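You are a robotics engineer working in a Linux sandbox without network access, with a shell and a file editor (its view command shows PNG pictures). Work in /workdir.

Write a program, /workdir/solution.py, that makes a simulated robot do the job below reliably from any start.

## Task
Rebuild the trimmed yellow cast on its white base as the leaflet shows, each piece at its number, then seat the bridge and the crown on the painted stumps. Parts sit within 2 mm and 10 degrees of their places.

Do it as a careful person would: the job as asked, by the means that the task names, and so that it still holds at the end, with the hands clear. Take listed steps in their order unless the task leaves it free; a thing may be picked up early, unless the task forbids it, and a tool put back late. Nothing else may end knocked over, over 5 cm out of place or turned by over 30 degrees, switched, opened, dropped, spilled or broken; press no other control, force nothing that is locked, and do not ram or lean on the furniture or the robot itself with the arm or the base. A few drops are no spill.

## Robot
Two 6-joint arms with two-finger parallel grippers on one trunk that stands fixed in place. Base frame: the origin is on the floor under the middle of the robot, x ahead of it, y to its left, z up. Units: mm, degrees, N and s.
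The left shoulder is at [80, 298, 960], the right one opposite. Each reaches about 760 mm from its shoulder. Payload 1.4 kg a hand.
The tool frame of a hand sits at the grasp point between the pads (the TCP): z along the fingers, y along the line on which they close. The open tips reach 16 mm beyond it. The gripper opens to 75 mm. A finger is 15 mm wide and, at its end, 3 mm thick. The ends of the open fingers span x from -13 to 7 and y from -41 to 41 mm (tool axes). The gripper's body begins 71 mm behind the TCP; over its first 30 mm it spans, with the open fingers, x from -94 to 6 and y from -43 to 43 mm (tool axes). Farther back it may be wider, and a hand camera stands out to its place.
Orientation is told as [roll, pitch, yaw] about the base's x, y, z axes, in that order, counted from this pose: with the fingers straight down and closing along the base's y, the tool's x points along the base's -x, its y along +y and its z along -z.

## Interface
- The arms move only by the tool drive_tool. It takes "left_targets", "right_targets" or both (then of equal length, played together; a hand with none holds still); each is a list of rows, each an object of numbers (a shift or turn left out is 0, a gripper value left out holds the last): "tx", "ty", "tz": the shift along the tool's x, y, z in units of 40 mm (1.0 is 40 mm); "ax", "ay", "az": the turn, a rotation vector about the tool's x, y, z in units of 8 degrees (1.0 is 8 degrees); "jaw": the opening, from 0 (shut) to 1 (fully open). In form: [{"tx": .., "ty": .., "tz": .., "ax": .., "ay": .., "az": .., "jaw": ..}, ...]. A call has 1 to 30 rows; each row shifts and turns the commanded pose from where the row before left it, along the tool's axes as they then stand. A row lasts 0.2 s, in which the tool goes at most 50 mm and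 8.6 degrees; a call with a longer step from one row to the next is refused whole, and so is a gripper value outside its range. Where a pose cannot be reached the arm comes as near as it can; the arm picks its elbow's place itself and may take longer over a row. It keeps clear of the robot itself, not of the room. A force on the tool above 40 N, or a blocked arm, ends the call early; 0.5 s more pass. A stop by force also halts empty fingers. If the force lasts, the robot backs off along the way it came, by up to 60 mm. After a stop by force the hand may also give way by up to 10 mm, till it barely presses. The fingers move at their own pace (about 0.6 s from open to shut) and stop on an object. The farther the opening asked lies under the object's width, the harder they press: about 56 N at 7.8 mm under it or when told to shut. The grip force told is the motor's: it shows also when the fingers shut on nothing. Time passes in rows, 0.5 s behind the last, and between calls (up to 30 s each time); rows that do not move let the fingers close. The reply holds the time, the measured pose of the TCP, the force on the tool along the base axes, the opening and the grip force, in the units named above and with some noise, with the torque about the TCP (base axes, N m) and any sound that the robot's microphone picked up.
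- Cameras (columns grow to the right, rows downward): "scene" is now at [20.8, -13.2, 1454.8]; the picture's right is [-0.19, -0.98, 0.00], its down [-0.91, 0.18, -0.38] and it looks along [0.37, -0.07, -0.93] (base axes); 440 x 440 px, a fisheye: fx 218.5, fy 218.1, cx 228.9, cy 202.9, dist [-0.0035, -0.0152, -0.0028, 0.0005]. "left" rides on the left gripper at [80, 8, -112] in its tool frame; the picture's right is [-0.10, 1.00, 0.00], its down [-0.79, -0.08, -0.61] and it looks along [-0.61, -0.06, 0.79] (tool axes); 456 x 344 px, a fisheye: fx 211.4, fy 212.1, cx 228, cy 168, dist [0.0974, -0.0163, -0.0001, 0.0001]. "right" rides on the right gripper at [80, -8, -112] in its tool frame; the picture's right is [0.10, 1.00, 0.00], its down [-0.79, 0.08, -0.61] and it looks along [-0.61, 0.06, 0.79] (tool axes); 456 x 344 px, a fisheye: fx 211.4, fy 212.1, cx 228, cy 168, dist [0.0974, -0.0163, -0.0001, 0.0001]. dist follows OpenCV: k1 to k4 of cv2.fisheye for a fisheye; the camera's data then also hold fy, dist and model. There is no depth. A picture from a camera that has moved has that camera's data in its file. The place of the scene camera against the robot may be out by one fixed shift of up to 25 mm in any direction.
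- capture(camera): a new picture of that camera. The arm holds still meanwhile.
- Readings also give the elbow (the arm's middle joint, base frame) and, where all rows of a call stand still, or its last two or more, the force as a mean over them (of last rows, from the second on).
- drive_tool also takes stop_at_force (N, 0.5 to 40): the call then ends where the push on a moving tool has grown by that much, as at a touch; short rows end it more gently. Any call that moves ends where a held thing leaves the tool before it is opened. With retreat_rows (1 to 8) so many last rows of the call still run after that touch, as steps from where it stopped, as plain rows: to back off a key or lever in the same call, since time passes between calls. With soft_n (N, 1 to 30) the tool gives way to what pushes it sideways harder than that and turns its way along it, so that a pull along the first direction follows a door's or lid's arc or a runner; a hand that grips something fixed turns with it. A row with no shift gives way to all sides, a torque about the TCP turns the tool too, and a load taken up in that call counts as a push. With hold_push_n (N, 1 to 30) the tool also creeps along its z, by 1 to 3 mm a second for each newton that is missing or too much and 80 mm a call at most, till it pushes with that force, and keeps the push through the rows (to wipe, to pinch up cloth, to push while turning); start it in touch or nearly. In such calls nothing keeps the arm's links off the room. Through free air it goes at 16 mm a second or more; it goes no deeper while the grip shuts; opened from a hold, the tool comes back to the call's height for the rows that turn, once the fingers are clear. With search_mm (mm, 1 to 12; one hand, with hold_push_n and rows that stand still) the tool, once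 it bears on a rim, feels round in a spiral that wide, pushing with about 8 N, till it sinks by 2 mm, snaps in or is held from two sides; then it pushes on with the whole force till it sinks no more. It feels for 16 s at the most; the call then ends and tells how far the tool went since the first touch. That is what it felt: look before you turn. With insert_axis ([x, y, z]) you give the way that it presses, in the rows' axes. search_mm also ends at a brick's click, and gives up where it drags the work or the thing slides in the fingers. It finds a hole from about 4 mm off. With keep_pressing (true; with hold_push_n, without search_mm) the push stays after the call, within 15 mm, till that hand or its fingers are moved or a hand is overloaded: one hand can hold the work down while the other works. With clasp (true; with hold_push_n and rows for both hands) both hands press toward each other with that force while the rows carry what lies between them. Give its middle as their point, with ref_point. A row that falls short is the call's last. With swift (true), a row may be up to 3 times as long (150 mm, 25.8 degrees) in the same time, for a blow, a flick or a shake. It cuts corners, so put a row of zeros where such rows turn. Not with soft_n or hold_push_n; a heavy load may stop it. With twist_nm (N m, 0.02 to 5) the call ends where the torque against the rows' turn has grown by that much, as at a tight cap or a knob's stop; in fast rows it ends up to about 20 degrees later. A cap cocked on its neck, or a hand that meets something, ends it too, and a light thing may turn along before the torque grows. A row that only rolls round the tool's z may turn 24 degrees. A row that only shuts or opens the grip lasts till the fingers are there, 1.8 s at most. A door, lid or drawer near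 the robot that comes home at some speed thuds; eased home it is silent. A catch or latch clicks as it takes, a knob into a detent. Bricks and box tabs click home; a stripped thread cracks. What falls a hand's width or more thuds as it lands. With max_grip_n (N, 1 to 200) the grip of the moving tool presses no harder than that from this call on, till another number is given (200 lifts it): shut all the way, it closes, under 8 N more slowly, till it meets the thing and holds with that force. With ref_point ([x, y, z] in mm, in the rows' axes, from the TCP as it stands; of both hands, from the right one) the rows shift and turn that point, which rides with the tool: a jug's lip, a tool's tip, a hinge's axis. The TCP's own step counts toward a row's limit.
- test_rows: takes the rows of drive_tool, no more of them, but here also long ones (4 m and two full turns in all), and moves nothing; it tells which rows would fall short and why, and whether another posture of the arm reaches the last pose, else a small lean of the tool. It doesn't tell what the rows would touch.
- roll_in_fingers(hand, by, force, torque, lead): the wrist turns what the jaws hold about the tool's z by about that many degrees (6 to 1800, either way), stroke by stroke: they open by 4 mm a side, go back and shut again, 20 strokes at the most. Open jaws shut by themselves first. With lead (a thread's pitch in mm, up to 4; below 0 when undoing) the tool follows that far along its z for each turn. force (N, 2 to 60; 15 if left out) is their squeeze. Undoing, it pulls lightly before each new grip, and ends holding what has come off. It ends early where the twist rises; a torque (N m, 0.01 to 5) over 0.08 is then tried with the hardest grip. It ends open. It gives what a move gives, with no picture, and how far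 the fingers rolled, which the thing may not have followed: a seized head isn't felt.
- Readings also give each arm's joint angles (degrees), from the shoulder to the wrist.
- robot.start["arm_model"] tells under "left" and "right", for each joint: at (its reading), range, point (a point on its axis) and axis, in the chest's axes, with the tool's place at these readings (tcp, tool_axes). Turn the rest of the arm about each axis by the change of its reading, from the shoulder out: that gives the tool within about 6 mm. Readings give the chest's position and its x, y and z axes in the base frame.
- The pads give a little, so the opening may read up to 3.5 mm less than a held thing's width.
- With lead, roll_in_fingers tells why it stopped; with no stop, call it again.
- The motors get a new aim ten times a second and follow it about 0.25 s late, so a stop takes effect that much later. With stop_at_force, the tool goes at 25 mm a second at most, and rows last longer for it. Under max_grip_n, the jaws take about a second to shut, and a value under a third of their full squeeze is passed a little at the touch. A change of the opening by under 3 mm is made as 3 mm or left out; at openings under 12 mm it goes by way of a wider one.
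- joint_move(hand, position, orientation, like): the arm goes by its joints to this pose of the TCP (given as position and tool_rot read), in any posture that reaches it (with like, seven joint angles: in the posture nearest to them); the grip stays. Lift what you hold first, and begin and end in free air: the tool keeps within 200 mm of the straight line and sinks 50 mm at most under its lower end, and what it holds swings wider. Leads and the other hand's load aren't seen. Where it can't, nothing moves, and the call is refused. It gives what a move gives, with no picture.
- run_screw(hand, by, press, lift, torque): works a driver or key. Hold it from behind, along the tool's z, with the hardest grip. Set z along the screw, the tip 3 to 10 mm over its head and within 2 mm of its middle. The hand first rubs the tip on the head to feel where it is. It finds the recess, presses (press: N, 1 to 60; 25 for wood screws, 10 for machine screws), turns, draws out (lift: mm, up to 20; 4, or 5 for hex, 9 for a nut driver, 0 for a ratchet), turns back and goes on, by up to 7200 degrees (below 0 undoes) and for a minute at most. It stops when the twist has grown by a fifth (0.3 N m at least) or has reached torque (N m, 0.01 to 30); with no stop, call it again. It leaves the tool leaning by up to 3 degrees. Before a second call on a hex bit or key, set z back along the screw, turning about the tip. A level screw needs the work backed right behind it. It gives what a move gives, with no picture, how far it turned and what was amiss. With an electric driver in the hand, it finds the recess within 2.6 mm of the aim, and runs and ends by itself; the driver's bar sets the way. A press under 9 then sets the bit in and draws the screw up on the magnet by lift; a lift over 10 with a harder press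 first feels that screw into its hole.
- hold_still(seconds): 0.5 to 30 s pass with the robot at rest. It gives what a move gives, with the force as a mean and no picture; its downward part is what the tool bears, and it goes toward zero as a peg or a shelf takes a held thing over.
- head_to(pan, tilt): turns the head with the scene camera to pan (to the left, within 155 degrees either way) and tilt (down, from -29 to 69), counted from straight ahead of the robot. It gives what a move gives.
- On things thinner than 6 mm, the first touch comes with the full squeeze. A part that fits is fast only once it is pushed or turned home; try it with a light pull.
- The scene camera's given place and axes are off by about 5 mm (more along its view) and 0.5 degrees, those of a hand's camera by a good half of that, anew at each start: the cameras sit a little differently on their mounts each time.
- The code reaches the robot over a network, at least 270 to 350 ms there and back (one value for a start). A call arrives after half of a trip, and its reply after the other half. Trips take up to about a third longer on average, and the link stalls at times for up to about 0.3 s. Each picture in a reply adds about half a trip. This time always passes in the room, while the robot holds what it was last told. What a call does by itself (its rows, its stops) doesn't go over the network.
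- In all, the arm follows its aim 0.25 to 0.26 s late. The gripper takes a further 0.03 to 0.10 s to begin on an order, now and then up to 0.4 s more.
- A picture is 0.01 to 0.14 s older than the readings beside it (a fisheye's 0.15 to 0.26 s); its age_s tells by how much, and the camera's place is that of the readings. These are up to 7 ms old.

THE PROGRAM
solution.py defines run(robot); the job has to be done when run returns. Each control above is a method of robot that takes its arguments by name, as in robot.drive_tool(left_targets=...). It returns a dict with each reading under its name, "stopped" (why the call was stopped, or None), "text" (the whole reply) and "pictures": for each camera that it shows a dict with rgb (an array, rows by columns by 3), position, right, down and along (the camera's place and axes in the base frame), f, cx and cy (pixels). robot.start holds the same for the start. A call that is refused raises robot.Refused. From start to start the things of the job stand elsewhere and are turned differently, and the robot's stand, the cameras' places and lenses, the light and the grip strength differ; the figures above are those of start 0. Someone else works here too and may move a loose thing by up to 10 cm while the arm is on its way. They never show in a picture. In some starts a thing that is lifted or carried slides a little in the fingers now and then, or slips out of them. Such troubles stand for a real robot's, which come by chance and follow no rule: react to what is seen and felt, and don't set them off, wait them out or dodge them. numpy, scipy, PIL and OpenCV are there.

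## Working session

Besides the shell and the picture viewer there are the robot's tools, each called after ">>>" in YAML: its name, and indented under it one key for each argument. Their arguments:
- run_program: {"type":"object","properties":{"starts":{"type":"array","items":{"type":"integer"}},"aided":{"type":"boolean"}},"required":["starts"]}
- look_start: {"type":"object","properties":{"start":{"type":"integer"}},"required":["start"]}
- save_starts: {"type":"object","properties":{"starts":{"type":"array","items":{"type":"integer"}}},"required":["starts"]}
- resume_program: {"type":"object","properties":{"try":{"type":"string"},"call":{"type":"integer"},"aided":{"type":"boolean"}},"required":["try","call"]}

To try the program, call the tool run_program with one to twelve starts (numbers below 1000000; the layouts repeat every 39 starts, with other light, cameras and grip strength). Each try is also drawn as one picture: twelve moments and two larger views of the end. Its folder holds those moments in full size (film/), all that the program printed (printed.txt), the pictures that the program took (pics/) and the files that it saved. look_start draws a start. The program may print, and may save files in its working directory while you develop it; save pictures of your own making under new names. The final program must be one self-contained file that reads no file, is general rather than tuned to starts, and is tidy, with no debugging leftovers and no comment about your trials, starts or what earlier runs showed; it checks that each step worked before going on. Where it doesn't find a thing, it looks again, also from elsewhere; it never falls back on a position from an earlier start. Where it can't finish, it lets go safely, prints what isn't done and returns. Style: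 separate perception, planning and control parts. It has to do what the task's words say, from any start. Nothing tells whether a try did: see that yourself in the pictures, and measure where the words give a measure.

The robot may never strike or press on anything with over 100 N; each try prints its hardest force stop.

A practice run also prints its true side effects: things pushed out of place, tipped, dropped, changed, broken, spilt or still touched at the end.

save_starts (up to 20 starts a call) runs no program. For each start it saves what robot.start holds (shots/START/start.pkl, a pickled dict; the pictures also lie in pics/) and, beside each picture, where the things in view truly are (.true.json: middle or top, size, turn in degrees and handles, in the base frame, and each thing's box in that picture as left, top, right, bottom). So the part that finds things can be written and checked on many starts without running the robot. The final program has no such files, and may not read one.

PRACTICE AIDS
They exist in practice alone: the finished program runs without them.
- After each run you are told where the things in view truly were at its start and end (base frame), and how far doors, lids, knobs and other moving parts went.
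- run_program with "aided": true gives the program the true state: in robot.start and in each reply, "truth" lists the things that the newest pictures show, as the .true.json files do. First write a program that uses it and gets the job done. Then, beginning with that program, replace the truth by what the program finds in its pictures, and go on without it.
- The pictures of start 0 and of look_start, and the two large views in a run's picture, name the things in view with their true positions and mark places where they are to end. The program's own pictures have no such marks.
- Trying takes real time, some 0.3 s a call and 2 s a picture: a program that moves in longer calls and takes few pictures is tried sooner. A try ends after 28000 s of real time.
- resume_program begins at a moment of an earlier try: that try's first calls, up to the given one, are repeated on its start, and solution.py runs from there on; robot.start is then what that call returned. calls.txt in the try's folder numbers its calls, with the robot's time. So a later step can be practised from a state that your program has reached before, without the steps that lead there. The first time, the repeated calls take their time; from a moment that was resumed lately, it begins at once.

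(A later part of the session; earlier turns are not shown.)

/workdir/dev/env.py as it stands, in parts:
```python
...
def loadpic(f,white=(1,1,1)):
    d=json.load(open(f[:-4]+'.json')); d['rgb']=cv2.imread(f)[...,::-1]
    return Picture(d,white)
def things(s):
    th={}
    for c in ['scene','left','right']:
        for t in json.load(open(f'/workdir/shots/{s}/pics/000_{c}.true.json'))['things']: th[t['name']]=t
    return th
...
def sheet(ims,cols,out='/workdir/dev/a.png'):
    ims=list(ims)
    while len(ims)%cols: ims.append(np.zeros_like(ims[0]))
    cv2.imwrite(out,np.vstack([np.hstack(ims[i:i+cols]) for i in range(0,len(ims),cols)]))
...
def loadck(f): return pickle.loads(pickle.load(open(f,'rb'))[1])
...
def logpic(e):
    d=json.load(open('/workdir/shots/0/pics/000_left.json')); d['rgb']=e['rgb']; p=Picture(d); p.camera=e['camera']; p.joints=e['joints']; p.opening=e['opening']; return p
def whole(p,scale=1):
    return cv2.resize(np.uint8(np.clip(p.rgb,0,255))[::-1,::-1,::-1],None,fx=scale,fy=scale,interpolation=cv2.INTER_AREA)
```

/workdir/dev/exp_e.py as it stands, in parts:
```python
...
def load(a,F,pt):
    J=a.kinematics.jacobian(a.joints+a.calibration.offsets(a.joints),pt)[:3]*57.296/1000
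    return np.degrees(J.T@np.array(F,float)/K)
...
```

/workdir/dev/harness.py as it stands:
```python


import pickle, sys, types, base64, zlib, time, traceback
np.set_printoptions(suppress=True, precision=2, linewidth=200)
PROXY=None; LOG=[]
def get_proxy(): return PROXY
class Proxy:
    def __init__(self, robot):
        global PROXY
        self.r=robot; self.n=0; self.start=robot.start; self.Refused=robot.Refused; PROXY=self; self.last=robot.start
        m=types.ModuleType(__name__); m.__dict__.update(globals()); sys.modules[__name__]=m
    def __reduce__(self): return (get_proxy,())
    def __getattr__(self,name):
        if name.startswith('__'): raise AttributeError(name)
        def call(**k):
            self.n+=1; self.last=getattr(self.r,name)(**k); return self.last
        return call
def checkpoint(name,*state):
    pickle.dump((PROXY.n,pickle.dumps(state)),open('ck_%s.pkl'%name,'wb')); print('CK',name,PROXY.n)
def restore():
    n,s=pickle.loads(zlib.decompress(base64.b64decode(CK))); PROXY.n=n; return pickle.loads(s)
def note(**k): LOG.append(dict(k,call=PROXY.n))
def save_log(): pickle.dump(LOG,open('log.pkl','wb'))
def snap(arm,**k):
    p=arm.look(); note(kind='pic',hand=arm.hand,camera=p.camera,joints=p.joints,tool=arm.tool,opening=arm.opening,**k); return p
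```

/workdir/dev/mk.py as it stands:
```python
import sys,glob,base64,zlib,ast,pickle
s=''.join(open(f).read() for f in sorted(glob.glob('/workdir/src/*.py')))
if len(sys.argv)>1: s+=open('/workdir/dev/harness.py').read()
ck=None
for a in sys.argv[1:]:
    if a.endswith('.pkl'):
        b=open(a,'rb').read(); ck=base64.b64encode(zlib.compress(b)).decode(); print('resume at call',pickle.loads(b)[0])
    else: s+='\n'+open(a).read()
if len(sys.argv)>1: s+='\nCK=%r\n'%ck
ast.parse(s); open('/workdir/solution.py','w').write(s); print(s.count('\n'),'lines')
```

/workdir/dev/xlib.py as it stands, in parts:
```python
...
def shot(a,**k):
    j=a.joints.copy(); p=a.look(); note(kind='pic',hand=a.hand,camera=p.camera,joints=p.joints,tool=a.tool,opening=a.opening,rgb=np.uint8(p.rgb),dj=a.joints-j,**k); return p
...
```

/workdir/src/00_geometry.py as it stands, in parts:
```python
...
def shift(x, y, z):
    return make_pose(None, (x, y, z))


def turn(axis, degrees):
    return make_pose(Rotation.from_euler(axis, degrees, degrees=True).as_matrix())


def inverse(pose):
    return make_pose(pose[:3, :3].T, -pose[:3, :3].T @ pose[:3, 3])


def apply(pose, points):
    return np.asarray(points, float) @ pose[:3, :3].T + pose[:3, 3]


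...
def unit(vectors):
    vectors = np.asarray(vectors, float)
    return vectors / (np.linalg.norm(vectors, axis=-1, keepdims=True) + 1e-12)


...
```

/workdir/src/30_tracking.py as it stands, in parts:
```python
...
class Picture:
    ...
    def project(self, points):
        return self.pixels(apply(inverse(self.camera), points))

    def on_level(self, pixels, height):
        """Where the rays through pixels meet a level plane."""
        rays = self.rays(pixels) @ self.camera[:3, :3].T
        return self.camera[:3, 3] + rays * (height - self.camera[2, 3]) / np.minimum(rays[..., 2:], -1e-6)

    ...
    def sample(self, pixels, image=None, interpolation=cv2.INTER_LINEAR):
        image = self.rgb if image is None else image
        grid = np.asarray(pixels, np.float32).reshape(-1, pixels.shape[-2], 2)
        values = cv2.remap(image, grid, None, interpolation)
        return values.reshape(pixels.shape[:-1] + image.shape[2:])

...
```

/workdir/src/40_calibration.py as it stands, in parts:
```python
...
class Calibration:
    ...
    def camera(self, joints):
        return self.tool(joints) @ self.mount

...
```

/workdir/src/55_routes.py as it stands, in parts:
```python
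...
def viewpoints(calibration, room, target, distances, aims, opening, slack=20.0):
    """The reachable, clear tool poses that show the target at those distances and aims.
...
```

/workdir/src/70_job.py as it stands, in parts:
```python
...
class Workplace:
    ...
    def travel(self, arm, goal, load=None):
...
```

View /workdir/start0/pics/000_scene.png

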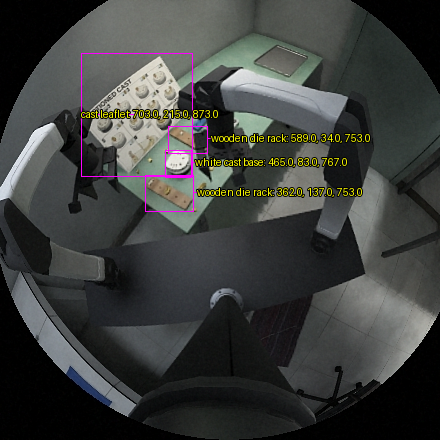

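```bash
cd /workdir && cat dev/pm.py && cat > /tmp/t.py <<'EOF'
exec(open('/workdir/dev/env.py').read())
for s in range(20):
    th=things(s)
    b=th.get('white cast base')
    print(s,[(k[:14],t['centre'],t.get('size'),t['yaw'],t['tilt']) for k,t in th.items() if 'porc' in k or 'crown' in k], b['centre'],b['yaw'])
print(things(5))
EOF
python /tmp/t.py | cut -c1-1500
```

```text
# parametric models, for fitting
def arch_table():
    a,b,y0,n=26.04,46.87,23.83,2.25
    x=a*np.sin(np.linspace(-1.5,1.5,3001)); P=np.c_[x,y0-b*(1-np.abs(x/a)**n)**(1/n)]
    s=np.r_[0,np.cumsum(np.linalg.norm(np.diff(P,axis=0),axis=1))]; T=np.gradient(P,axis=0)
    return s-s[1500],P[:,0],P[:,1],np.degrees(np.arctan2(T[:,1],T[:,0]))
AT=arch_table()
def arch(s):
    x,y,a=(np.interp(s,AT[0],c) for c in AT[1:]); return shift(x,y,0)@turn('z',a)
MID=[-48.3,-37.82,-28.64,-12.31,16.31,37.82,48.3]
NAMES=['red die','gap piece','blue die','short front piece','long front piece','green die','molar piece']
def oval(w,d,z,n=8,power=2.6,y=0):
    t=(np.arange(n)+.5)*2*np.pi/n; c,s=np.cos(t),np.sin(t); k=1/np.cos(np.pi/n)**0.5
    return np.c_[k*w/2*np.sign(c)*np.abs(c)**(2/power),y+k*d/2*np.sign(s)*np.abs(s)**(2/power),np.full(n,z)]
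P0=dict(c0=24.62,c1=32.62,c2=43.02,c3=53.4,saw=0.5,half=7.0,side=9.8,top=13.2,topw=3.9,
  gside=9.6,gtop=13,gmw=4.2,gmz=12.0,fside=9,ftop=13,ftopw=1.5,fmw=4.5,fmz=11.6,
  peg=9.0,pl=7.0,pwo=4.3,pwi=2.8,tl=5.6,two=3.1,twi=1.9,Pwo=8.2,Pwi=4.9,Two=6.8,Twi=3.9,Pl=7.0,Tl=5.6,
  sh=18.7,sw0=5.8,sd0=6.3,sw1=4.7,sd1=5.2,bw0=3.6,bd0=4.8,bw1=2.6,bd1=3.7,
  neck=0.75,belly=16.0)
for k,(s,w,d,h,e) in enumerate([(2.7,4.9,5,22,.4),(8.3,5.3,5.3,22,.4),(14.5,6.3,6.5,22,.5),(21.2,6.8,7.4,20.5,.8),(28.6,7.2,8,20.5,.85),(48.3,9.4,9.6,21.5,.9)]):
    P0.update({'ts%d'%k:s,'tw%d'%k:w,'td%d'%k:d,'th%d'%k:h,'te%d'%k:e,'tx%d'%k:.9})
def tooth(p,k,sign):
    w,d,h,e,x=(p[n+str(k)] for n in('tw','td','th','te','tx'))
    pts=np.vstack([oval(w*p['neck'],d*p['neck'],12.6),oval(w,d,p['belly']),oval(w*x,d*e,h-1.6),oval(w*x*.62,d*e*.55,h)])
    return apply(arch(sign*p['ts%d'%k]),pts)
def piece_parts(p,i):
    cuts=[-p['c3'],-p['c2'],-p['c1'],-p['c0'],0,p['c1'],p['c2'],p['c3']]
    a,b=cuts[i]+p['saw']/2,cuts[i+1]-p['saw']/2
    h=p['half']
    if i in(0,2,5): prof=[(h,0),(h,p['side']),(p['topw'],p['top'])]
    elif i==1: prof=[(h,0),(h,p['gside']),(p['gmw'],p['gmz']),(1.4,p['gtop'])]
    else: prof=[(h,0),(h,p['fside']),(p['fmw'],p['fmz']),(p['ftopw'],p['ftop'])]
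    sec=[(0,sg*y,z) for y,z in prof for sg in(-1,1)]
    n={3:4,4:5}.get(i,1); ss=np.linspace(a,b,n+1)
    parts=[(np.vstack([apply(arch(ss[k]),sec),apply(arch(ss[k+1]),sec)]),'yellow') for k in range(n)]
    own=inverse(arch(MID[i]))
    if i in(3,4): q=[(p['Pl'],p['Pwo'],p['Pwi'],0.3),(p['Tl'],p['Two'],p['Twi'],-p['peg'])]
    else: q=[(p['pl'],p['pwo'],p['pwi'],0.3),(p['tl'],p['two'],p['twi'],-p['peg'])]
    peg=np.array([(sx*w/2,sy*l/2,z) for l,wo,wi,z in q for sy,w in((-1,wo),(1,wi)) for sx in(-1,1)])
    if i==3: parts+=[(tooth(p,k,-1),'yellow') for k in range(4)]
    if i==4: parts+=[(tooth(p,k,1),'yellow') for k in range(5)]
    if i==6: parts+=[(tooth(p,5,1),'yellow')]
    parts=[(apply(own,q),m) for q,m in parts]+[(peg,'yellow')]
    if i in(0,2,5):
        c='b' if i==2 else 's'
        parts.append((np.vstack([oval(p[c+'w0'],p[c+'d0'],p['top']-.2,8,6),oval(p[c+'w1'],p[c+'d1'],p['sh'],8,6)]),{0:'red',2:'blue',5:'green'}[i]))
    return parts
def fit_params(p,free,items,make,rounds=(4,3,2,2,2),spread=None,verbose=True):
    """items: dicts with key, view, pose, expected, prior, group"""
    p=dict(p); p0=dict(p)
    for reach in rounds:
        keys=sorted({it['key'] for it in items}); shapes={k:Shape(make(p,k),spacing=.6) for k in keys}; D={}
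        for k in keys:
            c0=shapes[k].corners; dc=[]
            for n in free:
                q=dict(p); q[n]+=0.01; dc.append((np.vstack([np.asarray(a,float) for a,_ in make(q,k)])-c0)/0.01)
            dc=np.array(dc); s=shapes[k]; D[k]=dc[:,s.ends[:,0]]*(1-s.fraction[:,None])+dc[:,s.ends[:,1]]*s.fraction[:,None]
        W=np.diag([1/(spread or {}).get(n,0.7)**2 for n in free]); H=W.copy(); g=W@np.array([p0[n]-p[n] for n in free]); sup=[]
        for it in items:
            s=shapes[it['key']]; f=fit_shape(s,it['pose'],it['prior'],[it['view']],(reach,2),it['expected']); it['pose']=f.pose; it['support']=f.support; it['shape']=s
            e=Edges(it['view'],s,f.pose,reach); tol=max(.5,reach*.3); gaps,sure,_=e.misses(f.pose,tol); sl,arms=e.slopes(f.pose)
            J=np.c_[sl,np.cross(arms,sl)]; Jp=np.einsum('pnk,nk->np',D[it['key']][:,e.index],sl@f.pose[:3,:3]); w=e.weight*sure/0.35**2*it.get('w',1)
            A=(J.T*w)@J+it['prior']; B=(J.T*w)@Jp; b=(J.T*w)@gaps+it['prior']@change_between(f.pose,it['expected'])
            H+=(Jp.T*w)@Jp-B.T@np.linalg.solve(A,B); g+=(Jp.T*w)@gaps-B.T@np.linalg.solve(A,b); sup.append(f.support)
        step=np.linalg.solve(H,g)
        for n,d in zip(free,step): p[n]+=d
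        if verbose: print('support',np.mean(sup).round(3),'step',np.abs(step).max().round(2))
    sd=np.sqrt(np.diag(np.linalg.inv(H)))
    if verbose: print(' '.join('%s=%.2f(%.2f)'%(n,p[n],s) for n,s in zip(free,sd)))
    return p
0 [('porcelain brid', [412.0, 196.0, 766.0], [28.0, 11.0, 9.0], -41.0, 0)] [465.0, 83.0, 767.0] -34.0
1 [('porcelain brid', [455.0, 37.0, 766.0], [28.0, 11.0, 9.0], -44.0, 0)] [496.0, -71.0, 767.0] 134.0
2 [('porcelain brid', [375.0, 94.0, 766.0], [28.0, 11.0, 9.0], -45.0, 0)] [425.0, 16.0, 767.0] -45.0
3 [('porcelain brid', [444.0, 69.0, 766.0], [28.0, 11.0, 9.0], -48.0, 0)] [523.0, -7.0, 767.0] -33.0
4 [('porcelain brid', [414.0, 210.0, 766.0], [28.0, 11.0, 9.0], -43.0, 0)] [463.0, 97.0, 767.0] -54.0
5 [('porcelain brid', [410.0, 200.0, 766.0], [28.0, 11.0, 9.0], -45.0, 0)] [467.0, 113.0, 767.0] -132.0
6 [('porcelain brid', [382.0, 180.0, 766.0], [28.0, 11.0, 9.0], -49.0, 0)] [459.0, 69.0, 767.0] -67.0
7 [('porcelain brid', [469.0, 83.0, 766.0], [28.0, 11.0, 9.0], -46.0, 0)] [542.0, 2.0, 767.0] -66.0
8 [('porcelain brid', [418.0, 155.0, 766.0], [28.0, 11.0, 9.0], -46.0, 0)] [527.0, 87.0, 767.0] -176.0
9 [('porcelain brid', [341.0, 7.0, 766.0], [28.0, 11.0, 9.0], -42.0, 0)] [469.0, -43.0, 767.0] 85.0
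10 [('porcelain brid', [382.0, 90.0, 766.0], [28.0, 11.0, 9.0], -46.0, 0)] [457.0, 36.0, 767.0] 45.0
11 [('porcelain brid', [439.0, 188.0, 766.0], [28.0, 11.0, 9.0], -47.0, 0)] [562.0, 95.0, 767.0] -69.0
12 [('porcelain brid', [399.0, 48.0, 766.0], [28.0, 11.0, 9.0], -46.0, 0)] [498.0, -54.0, 767.0] -44.0
13 [('porcelain brid', [371.0, 180.0, 766.0], [28.0, 11.0, 9.0], -49.0, 0)] [471.0, 55.0, 767.0] -47.0
14 [('porcelain brid', [410.0, 59.0, 766.0], [28.0, 11.0, 9.0], -45.0, 0)] [505.0, -21.0, 767.0] 39.0
15 [('porcelain brid', [437.0, 97.0, 766.0], [28.0, 11.0, 9.0], -48.0, 0)] [431.0, -61.0, 767.0] -139.0
16 [('porcelain brid', [382.0, 44.0, 766.0], [28.0, 11.0, 9.0], -42.0, 0)] [460.0, -68.0, 767.0] 150.0
17 [('porcelain brid', [402.0, 65.0, 766.0], [28.0, 11.0, 9.0], -42.0, 0)] [438.0, -61.0, 767.0] -129.0
18 [('porcelain brid', [367.0, 185.0, 766.0], [28.0, 11.0, 9.0], -45.0, 0)] [451.0, 51.0, 767.0] -42.0
19 [('porcelain brid', [398.0, 52.0, 766.0], [28.0, 11.0, 9.0], -45.0, 0)] [458.0, -67.0, 767.0] -149.0
{'white cast base': {'name': 'white cast base', 'centre': [467.0, 113.0, 767.0], 'size': [100.0, 100.0, 54.0], 'yaw': -132.0, 'tilt': 0, 'foot_top_z': [740.0, 794.0], 'box': [401, 166, 441, 208]}, 'red die': {'name': 'red die', 'centre': [252.0, 52.0, 754.0], 'size': [10.0, 14.0, 28.0], 'yaw': -119.0, 'tilt': 0, 'foot_top_z': [740.0, 768.0], 'box': [450, 97, 462, 110]}, 'gap piece': {'name': 'gap piece', 'centre': [420.0, 264.0, 751.0], 'size': [11.0, 14.0, 22.0], 'yaw': 113.0, 'tilt': 0, 'foot_top_z': [740.0, 762.0], 'box': [456, 173, 462, 180]}, 'blue die': {'name': 'blue die', 'centre': [467.0, 228.0, 754.0], 'size': [8.0, 14.0, 28.0], 'yaw': 32.0, 'tilt': 0, 'foot_top_z': [740.0, 768.0], 'box': [439, 183, 445, 191]}, 'short front piece': {'name': 'short front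 piece', 'centre': [358.0, 145.0, 760.0], 'size': [31.0, 16.0, 31.0], 'yaw': -45.0, 'tilt': 0, 'foot_top_z': [745.0, 776.0], 'box': [447, 148, 460, 161]}, 'long front piece': {'name': 'long front piece', 'centre': [535.0, -156.0, 755.0], 'size': [38.0, 18.0, 31.0], 'yaw': 154.0, 'tilt': 0, 'foot_top_z': [740.0, 771.0]}, 'green die': {'name': 'green die', 'centre': [378.0, 60.0, 754.0], 'size': [11.0, 14.0, 28.0], 'yaw': 174.0, 'tilt': 0, 'foot_top_z': [740.0, 768.0], 'box': [423, 148, 432, 157]}, 'molar piece': {'name': 'molar piece', 'centre': [447.0, 14.0, 745.0], 'size': [10.0, 14.0, 31.0], 'yaw': 144.0, 'tilt': 90, 'foot_top_z': [740.0, 750.0], 'box': [392, 164, 399, 173]}, 'porcelain bridge': {'name': 'porcelain 
```

```bash
cd /workdir && cat > dev/exp_f.py <<'EOF'
def run(robot):
    robot=Proxy(robot)
    try:
        w,th=restore(); b=th['white cast base']; W=w.room.base@inverse(shift(*b['centre'][:2],794)@turn('z',b['yaw']))
        print({k:(t['centre'],t['yaw']) for k,t in th.items() if 'rack' in k or 'crown' in k})
        w.room.heights=w.room.wide_heights=np.full(w.room.CELLS,36.0)
        targets={'bridge':(410,200,766),'crown':(575,-73,766),'molar':(447,14,745),'long':(535,-156,755),'green':(378,60,754),'blue':(467,228,754)}
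        for a in w.arms:
            a.jaw=0
            for name,t in targets.items():
                t=apply(W,t); J,C=viewpoints(a.calibration,w.room,t,(75,95,120),(-12,0,12),0,8)
                if not len(J): continue
                d=unit(C-t); dist=np.linalg.norm(C-t,axis=1); used=[]
                for k in range(5 if name in('bridge','crown') else 3):
                    cost=dist/40+sum(5*np.maximum(d@u-.55,0) for u in used)+d[:,2]*.8; i=cost.argmin(); used.append(d[i])
                    try: w.travel(a,J[i])
                    except Trouble as e: print(e); continue
                    shot(a,part=name,target=t)
    finally: save_log()
EOF
python dev/mk.py dev/xlib.py dev/exp_f.py runs/014_start5/ck_cal.pkl; python - <<'EOF'
import json,glob
names=set()
for f in glob.glob('/workdir/shots/*/pics/*.true.json'):
    for t in json.load(open(f))['things']: names.add(t['name'])
print(names)
d=json.load(open('/workdir/shots/5/pics/000_scene.true.json')); print(d.keys()); print([t for t in d['things'] if 'rack' in t['name']])
EOF
```

```text
resume at call 39
1264 lines
{'molar piece', 'white felt wheel', 'wooden die rack', 'blue drying rack', 'long front piece', 'short front piece', 'bur stand', 'porcelain bridge', 'blue die', 'gap piece', 'white cast base', 'red die', 'cast leaflet', 'black sanding drum', 'green die'}
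dict_keys(['time_s', 'things'])
[{'name': 'wooden die rack', 'centre': [357.0, 145.0, 753.0], 'size': [48.0, 190.0, 27.0], 'yaw': -45.0, 'tilt': 0, 'foot_top_z': [740.0, 767.0], 'box': [168, 165, 212, 208]}]
```

```bash
cd /workdir && ls runs/014_start5 runs/014_start5/pics | head -60; grep -rhoi '"name": "[^"]*crown[^}]*' runs --include=*.json | sort | uniq -c | head; grep -rhoi '[a-z ]*crown middle[^;]*' runs --include=*.txt | sort | uniq -c | head -20
```

```text
runs/014_start5:
calls.txt
ck_above.pkl
ck_cal.pkl
film
film.png
log.pkl
pics
printed.txt
solution.py

runs/014_start5/pics:
000_left.json
000_left.png
000_right.json
000_right.png
000_scene.json
000_scene.png
007_scene.json
007_scene.png
009_left.json
009_left.png
012_left.json
012_left.png
015_left.json
015_left.png
019_left.json
019_left.png
023_left.json
023_left.png
026_left.json
026_left.png
029_left.json
029_left.png
034_right.json
034_right.png
036_right.json
036_right.png
039_right.json
039_right.png
043_right.json
043_right.png
046_right.json
046_right.png
049_right.json
049_right.png
051_right.json
051_right.png
055_left.json
055_left.png
059_left.json
059_left.png
062_left.json
062_left.png
065_left.json
065_left.png
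067_left.json
067_left.png
069_left.json
069_left.png
```

>>> look_start:
  start: 5

```text
time: 0.0
left_position: [330.0, 342.4, 978.5]
left_tool_rot: [-0.3, -0.5, -0.6]
left_contact_force: [0.2, -0.3, 0.6]
left_ft_torque: [0.0, 0.0, 0.01]
left_width: 75.0
left_grip_force: 0.0
left_joint angles: [-7.8, 9.3, 0.0, 94.8, 75.5, 89.6, -8.4]
left_elbow: [122.0, 308.0, 1221.1]
right_position: [306.6, -385.9, 974.9]
right_tool_rot: [-0.6, 0.1, -0.3]
right_contact_force: [0.6, 0.1, 0.3]
right_ft_torque: [-0.05, -0.02, 0.01]
right_width: 75.0
right_grip_force: 0.0
right_joint angles: [-16.1, 6.8, 0.0, 98.6, 74.6, 90.6, -15.9]
right_elbow: [109.1, -314.1, 1222.1]
chest position: [0.1, -0.2, 960.0]
chest axes: [[1.0, -0.0002, 0.0], [0.0002, 1.0, 0.0], [0.0, 0.0, 1.0]]
head pan, tilt: [1.7, 68.8]
pictures: runs/018_start5/pics/000_scene.png, runs/018_start5/pics/000_right.png, runs/018_start5/pics/000_left.png
```

```bash
cd /workdir && cat > /tmp/t.py <<'EOF'
exec(open('/workdir/dev/env.py').read())
w,th=loadck('runs/014_start5/ck_cal.pkl') if 0 else (None,None)
ims=[]
for f in ['009_left','012_left','034_right','036_right']:
    p=loadpic('runs/014_start5/pics/%s.png'%f); ims.append(whole(p,1.5))
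sheet(ims,2)
EOF
python /tmp/t.py
```

```text
(no output)
```

View /workdir/dev/a.png

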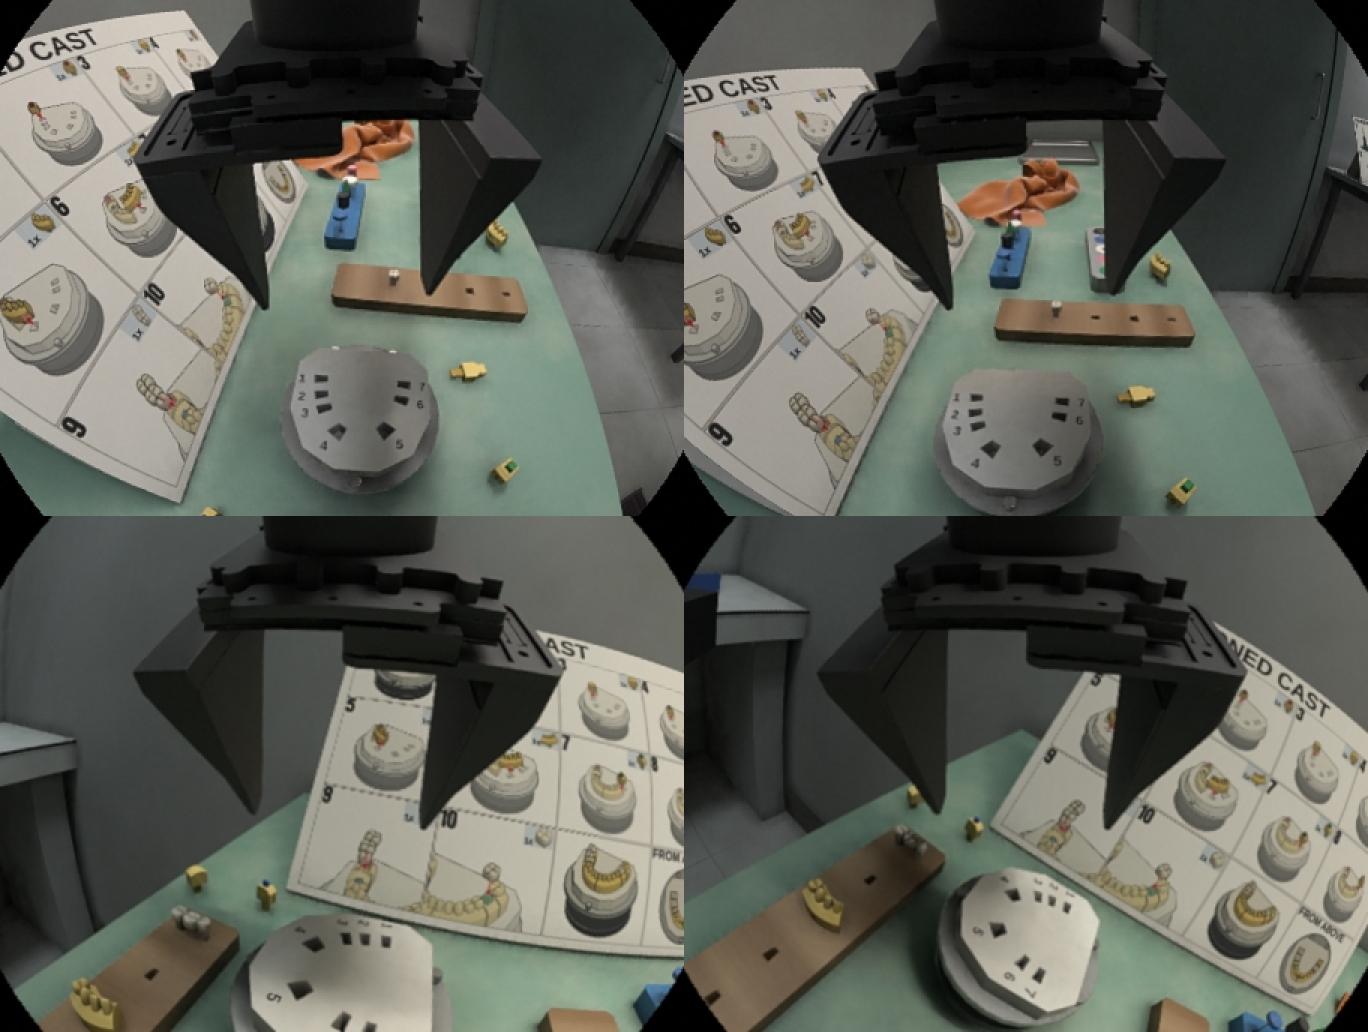

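```bash
cd /workdir && cat > /tmp/t.py <<'EOF'
exec(open('/workdir/dev/env.py').read())
p=loadpic('runs/014_start5/pics/012_left.png'); print(p.on_level(np.array([[207.,139.]]),767), p.on_level(np.array([[455-(1023-684)/1.5,343-425/1.5]]),794))
EOF
python /tmp/t.py
```

```text
[[558.31 -13.19 767.  ]] [[466.46 103.94 794.  ]]
```

```bash
cd /workdir && sed -i 's/(575,-73,766)/(555,2,766)/' dev/exp_f.py && python dev/mk.py dev/xlib.py dev/exp_f.py runs/014_start5/ck_cal.pkl
```

```text
resume at call 39
1264 lines
```

>>> resume_program:
  try: "014_start5"
  call: 39
  aided: true

```text
start 5: the program ran to its end; ended at 407 s after 101 calls; force stops 0; side effects: none; picture: runs/019_start5/film.png
truly, at the start (base frame, mm): white cast base middle [467.0, 113.0, 767.0], turned -132.0 degrees; red die middle [252.0, 52.0, 754.0], turned -119.0 degrees; gap piece middle [420.0, 264.0, 751.0], turned 113.0 degrees; blue die middle [467.0, 228.0, 754.0], turned 32.0 degrees; short front piece middle [358.0, 145.0, 760.0], turned -45.0 degrees; long front piece middle [535.0, -156.0, 755.0], turned 154.0 degrees; green die middle [378.0, 60.0, 754.0], turned 174.0 degrees; molar piece middle [447.0, 14.0, 745.0], turned 144.0 degrees; porcelain bridge middle [410.0, 200.0, 766.0], turned -45.0 degrees; wooden die rack middle [357.0, 145.0, 753.0], turned -45.0 degrees; cast leaflet middle [707.0, 167.0, 873.0], turned -44.0 degrees
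truly, at the end (base frame, mm): white cast base middle [467.0, 113.0, 767.0], turned -132.0 degrees; gap piece middle [420.0, 264.0, 751.0], turned 113.0 degrees; blue die middle [467.0, 228.0, 754.0], turned 32.0 degrees; porcelain bridge middle [410.0, 200.0, 766.0], turned -45.0 degrees; wooden die rack middle [357.0, 145.0, 753.0], turned -45.0 degrees; cast leaflet middle [707.0, 167.0, 873.0], turned -44.0 degrees; wooden die rack middle [527.0, -25.0, 753.0], turned -45.0 degrees; blue polishing lens middle [650.0, -6.0, 764.0], turned -45.0 degrees; black sanding drum middle [669.0, -25.0, 767.0], turned -45.0 degrees; green polishing cone middle [688.0, -44.0, 770.0], turned -45.0 degrees; blue drying rack middle [688.0, -45.0, 749.0], turned -45.0 degrees; white felt wheel middle [707.0, -64.0, 763.0], turned -45.0 degrees; bur stand middle [603.0, -130.0, 751.0], turned -45.0 degrees; pink grinding stone middle [726.0, -83.0, 766.0], turned -45.0 degrees
{'wooden die rack': ([357.0, 145.0, 753.0], -45.0)}
```

```bash
cd /workdir && cat > /tmp/t.py <<'EOF'
exec(open('/workdir/dev/env.py').read())
L=[e for e in pickle.load(open('runs/019_start5/log.pkl','rb')) if e.get('kind')=='pic']
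def crop(e,half=20,size=260):
    p=logpic(e); c=p.project(e['target']); d=np.linalg.norm(e['target']-p.camera[:3,3]); half=half*212/d
    g=-(np.arange(size)-size/2+.5)*2*half/size
    im=p.sample(np.stack(np.meshgrid(g+c[0],g+c[1]),-1),interpolation=cv2.INTER_CUBIC)
    im=np.clip(im*235/max(1,np.percentile(im,99.5)),0,255).astype(np.uint8)[...,::-1].copy()
    v=unit(p.camera[:3,3]-e['target'])
    cv2.putText(im,'%d %s d%d az%d el%d'%(L.index(e) if 0 else e['call'],e['hand'][0],d,np.degrees(np.arctan2(v[1],v[0])),np.degrees(np.arcsin(v[2]))),(3,13),0,.42,(0,255,255),1,cv2.LINE_AA); return im
print([(e['part'],e['hand'][0]) for e in L])
sheet([crop(e,22 if e['part']=='bridge' else 16) for e in L if e['part'] in('bridge','crown')],5)
EOF
python /tmp/t.py
```

```text
[('bridge', 'l'), ('bridge', 'l'), ('bridge', 'l'), ('bridge', 'l'), ('bridge', 'l'), ('crown', 'l'), ('crown', 'l'), ('crown', 'l'), ('crown', 'l'), ('crown', 'l'), ('molar', 'l'), ('molar', 'l'), ('molar', 'l'), ('long', 'l'), ('long', 'l'), ('long', 'l'), ('green', 'l'), ('green', 'l'), ('green', 'l'), ('blue', 'l'), ('blue', 'l'), ('blue', 'l'), ('bridge', 'r'), ('bridge', 'r'), ('bridge', 'r'), ('bridge', 'r'), ('bridge', 'r'), ('crown', 'r'), ('crown', 'r'), ('crown', 'r'), ('crown', 'r'), ('crown', 'r'), ('molar', 'r'), ('molar', 'r'), ('molar', 'r'), ('long', 'r'), ('long', 'r'), ('long', 'r'), ('green', 'r'), ('green', 'r'), ('green', 'r'), ('blue', 'r'), ('blue', 'r'), ('blue', 'r')]
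```

View /workdir/dev/a.png

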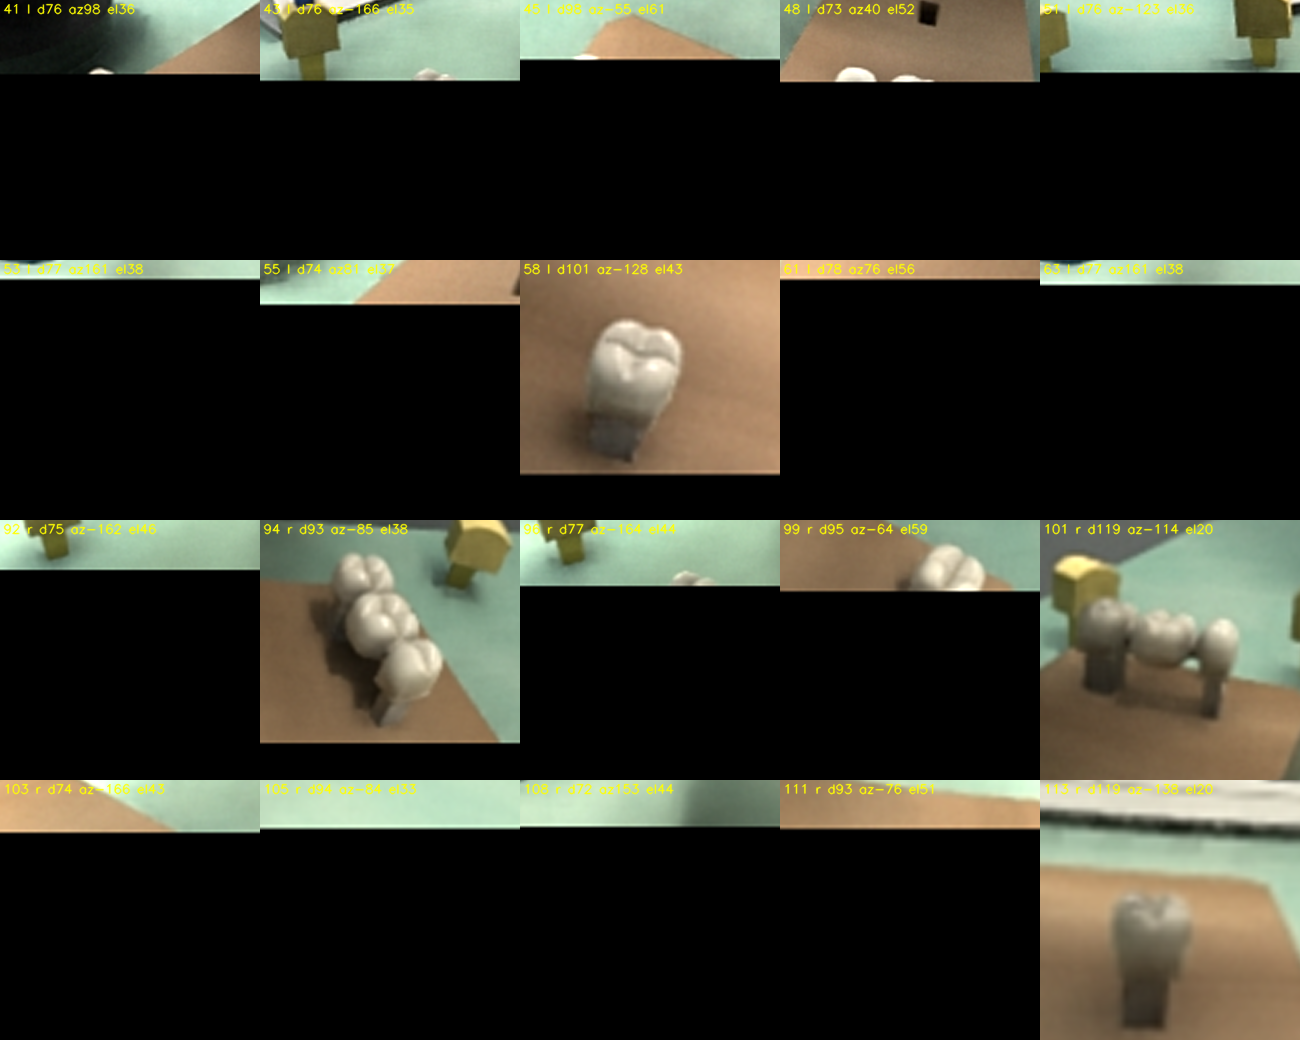

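```bash
cd /workdir && sed -i 's/(75,95,120),(-12,0,12)/(75,85,95,110,130),(3,12)/; s/(555,2,766)/(554,4,766)/' dev/exp_f.py && python dev/mk.py dev/xlib.py dev/exp_f.py runs/014_start5/ck_cal.pkl
```

```text
resume at call 39
1264 lines
```

>>> resume_program:
  try: "014_start5"
  call: 39

```text
start 5: the program ran to its end; ended at 392 s after 100 calls; force stops 0; side effects: none; picture: runs/020_start5/film.png
truly, at the start (base frame, mm): white cast base middle [467.0, 113.0, 767.0], turned -132.0 degrees; red die middle [252.0, 52.0, 754.0], turned -119.0 degrees; gap piece middle [420.0, 264.0, 751.0], turned 113.0 degrees; blue die middle [467.0, 228.0, 754.0], turned 32.0 degrees; short front piece middle [358.0, 145.0, 760.0], turned -45.0 degrees; long front piece middle [535.0, -156.0, 755.0], turned 154.0 degrees; green die middle [378.0, 60.0, 754.0], turned 174.0 degrees; molar piece middle [447.0, 14.0, 745.0], turned 144.0 degrees; porcelain bridge middle [410.0, 200.0, 766.0], turned -45.0 degrees; wooden die rack middle [357.0, 145.0, 753.0], turned -45.0 degrees; cast leaflet middle [707.0, 167.0, 873.0], turned -44.0 degrees
truly, at the end (base frame, mm): white cast base middle [467.0, 113.0, 767.0], turned -132.0 degrees; gap piece middle [420.0, 264.0, 751.0], turned 113.0 degrees; blue die middle [467.0, 228.0, 754.0], turned 32.0 degrees; porcelain bridge middle [410.0, 200.0, 766.0], turned -45.0 degrees; wooden die rack middle [357.0, 145.0, 753.0], turned -45.0 degrees; cast leaflet middle [708.0, 168.0, 873.0], turned -44.0 degrees; wooden die rack middle [527.0, -25.0, 753.0], turned -45.0 degrees; blue polishing lens middle [650.0, -6.0, 764.0], turned -45.0 degrees; black sanding drum middle [669.0, -25.0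, 767.0], turned -45.0 degrees; green polishing cone middle [688.0, -44.0, 770.0], turned -45.0 degrees; blue drying rack middle [688.0, -45.0, 749.0], turned -45.0 degrees; white felt wheel middle [707.0, -64.0, 763.0], turned -45.0 degrees; bur stand middle [603.0, -130.0, 751.0], turned -45.0 degrees; pink grinding stone middle [726.0, -83.0, 766.0], turned -45.0 degrees
{'wooden die rack': ([357.0, 145.0, 753.0], -45.0)}
```

```bash
cd /workdir && sed -i 's/019_start5/020_start5/' /tmp/t.py && python /tmp/t.py >/dev/null
```

```text
(no output)
```

View /workdir/dev/a.png

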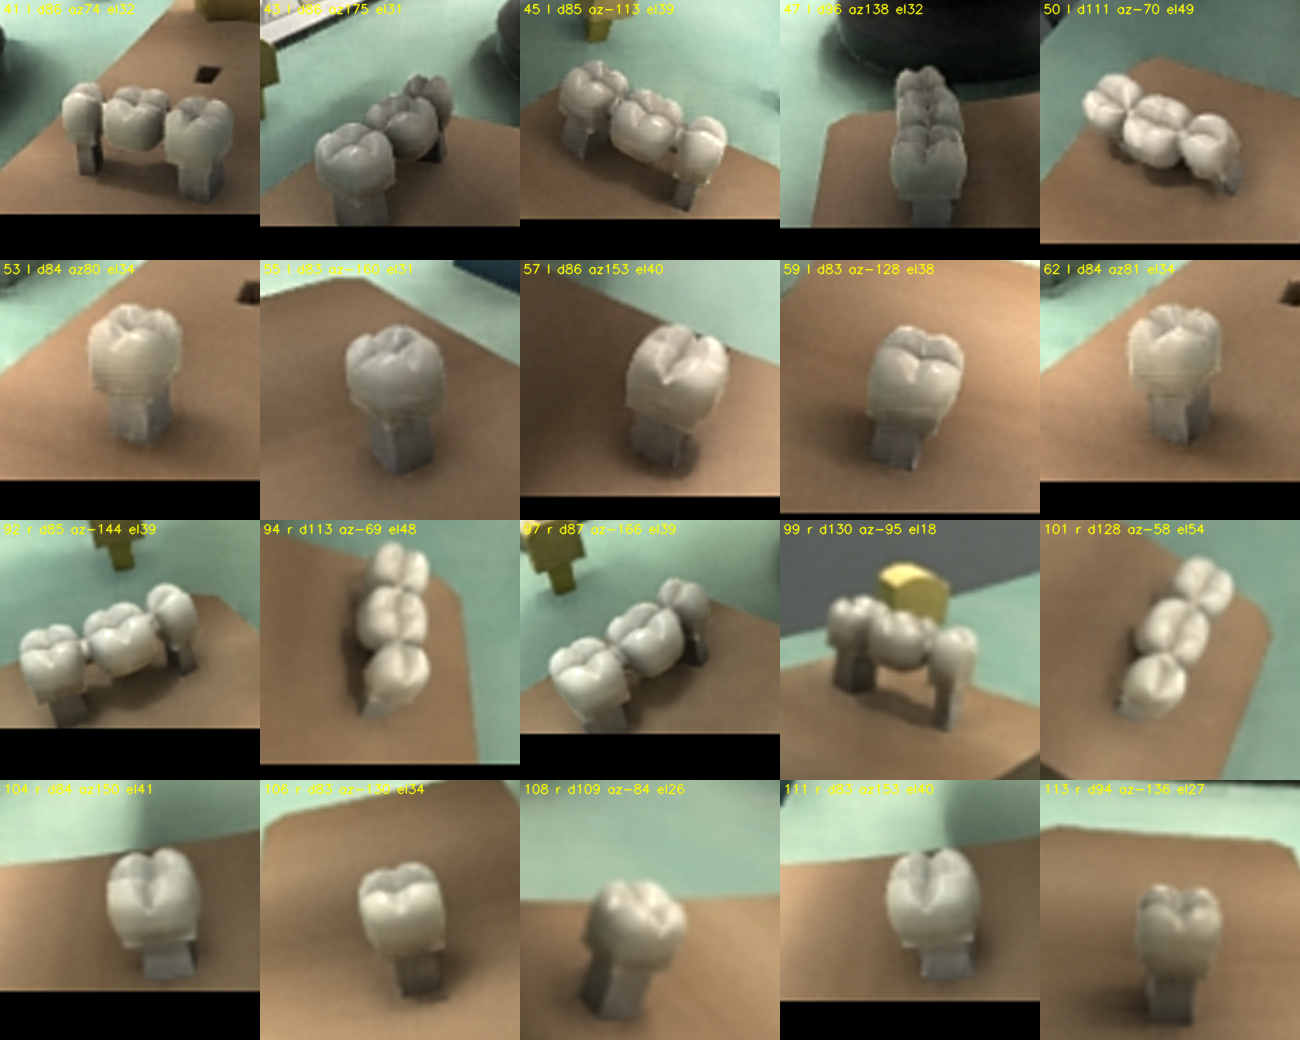

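```bash
cd /workdir && sed -i "s/sheet(\[crop.*/sheet([crop(e,22 if e['part']=='long' else 18,216) for n in ('green','blue','molar','long') for e in L if e['part']==n],6)/" /tmp/t.py && python /tmp/t.py >/dev/null
```

```text
(no output)
```

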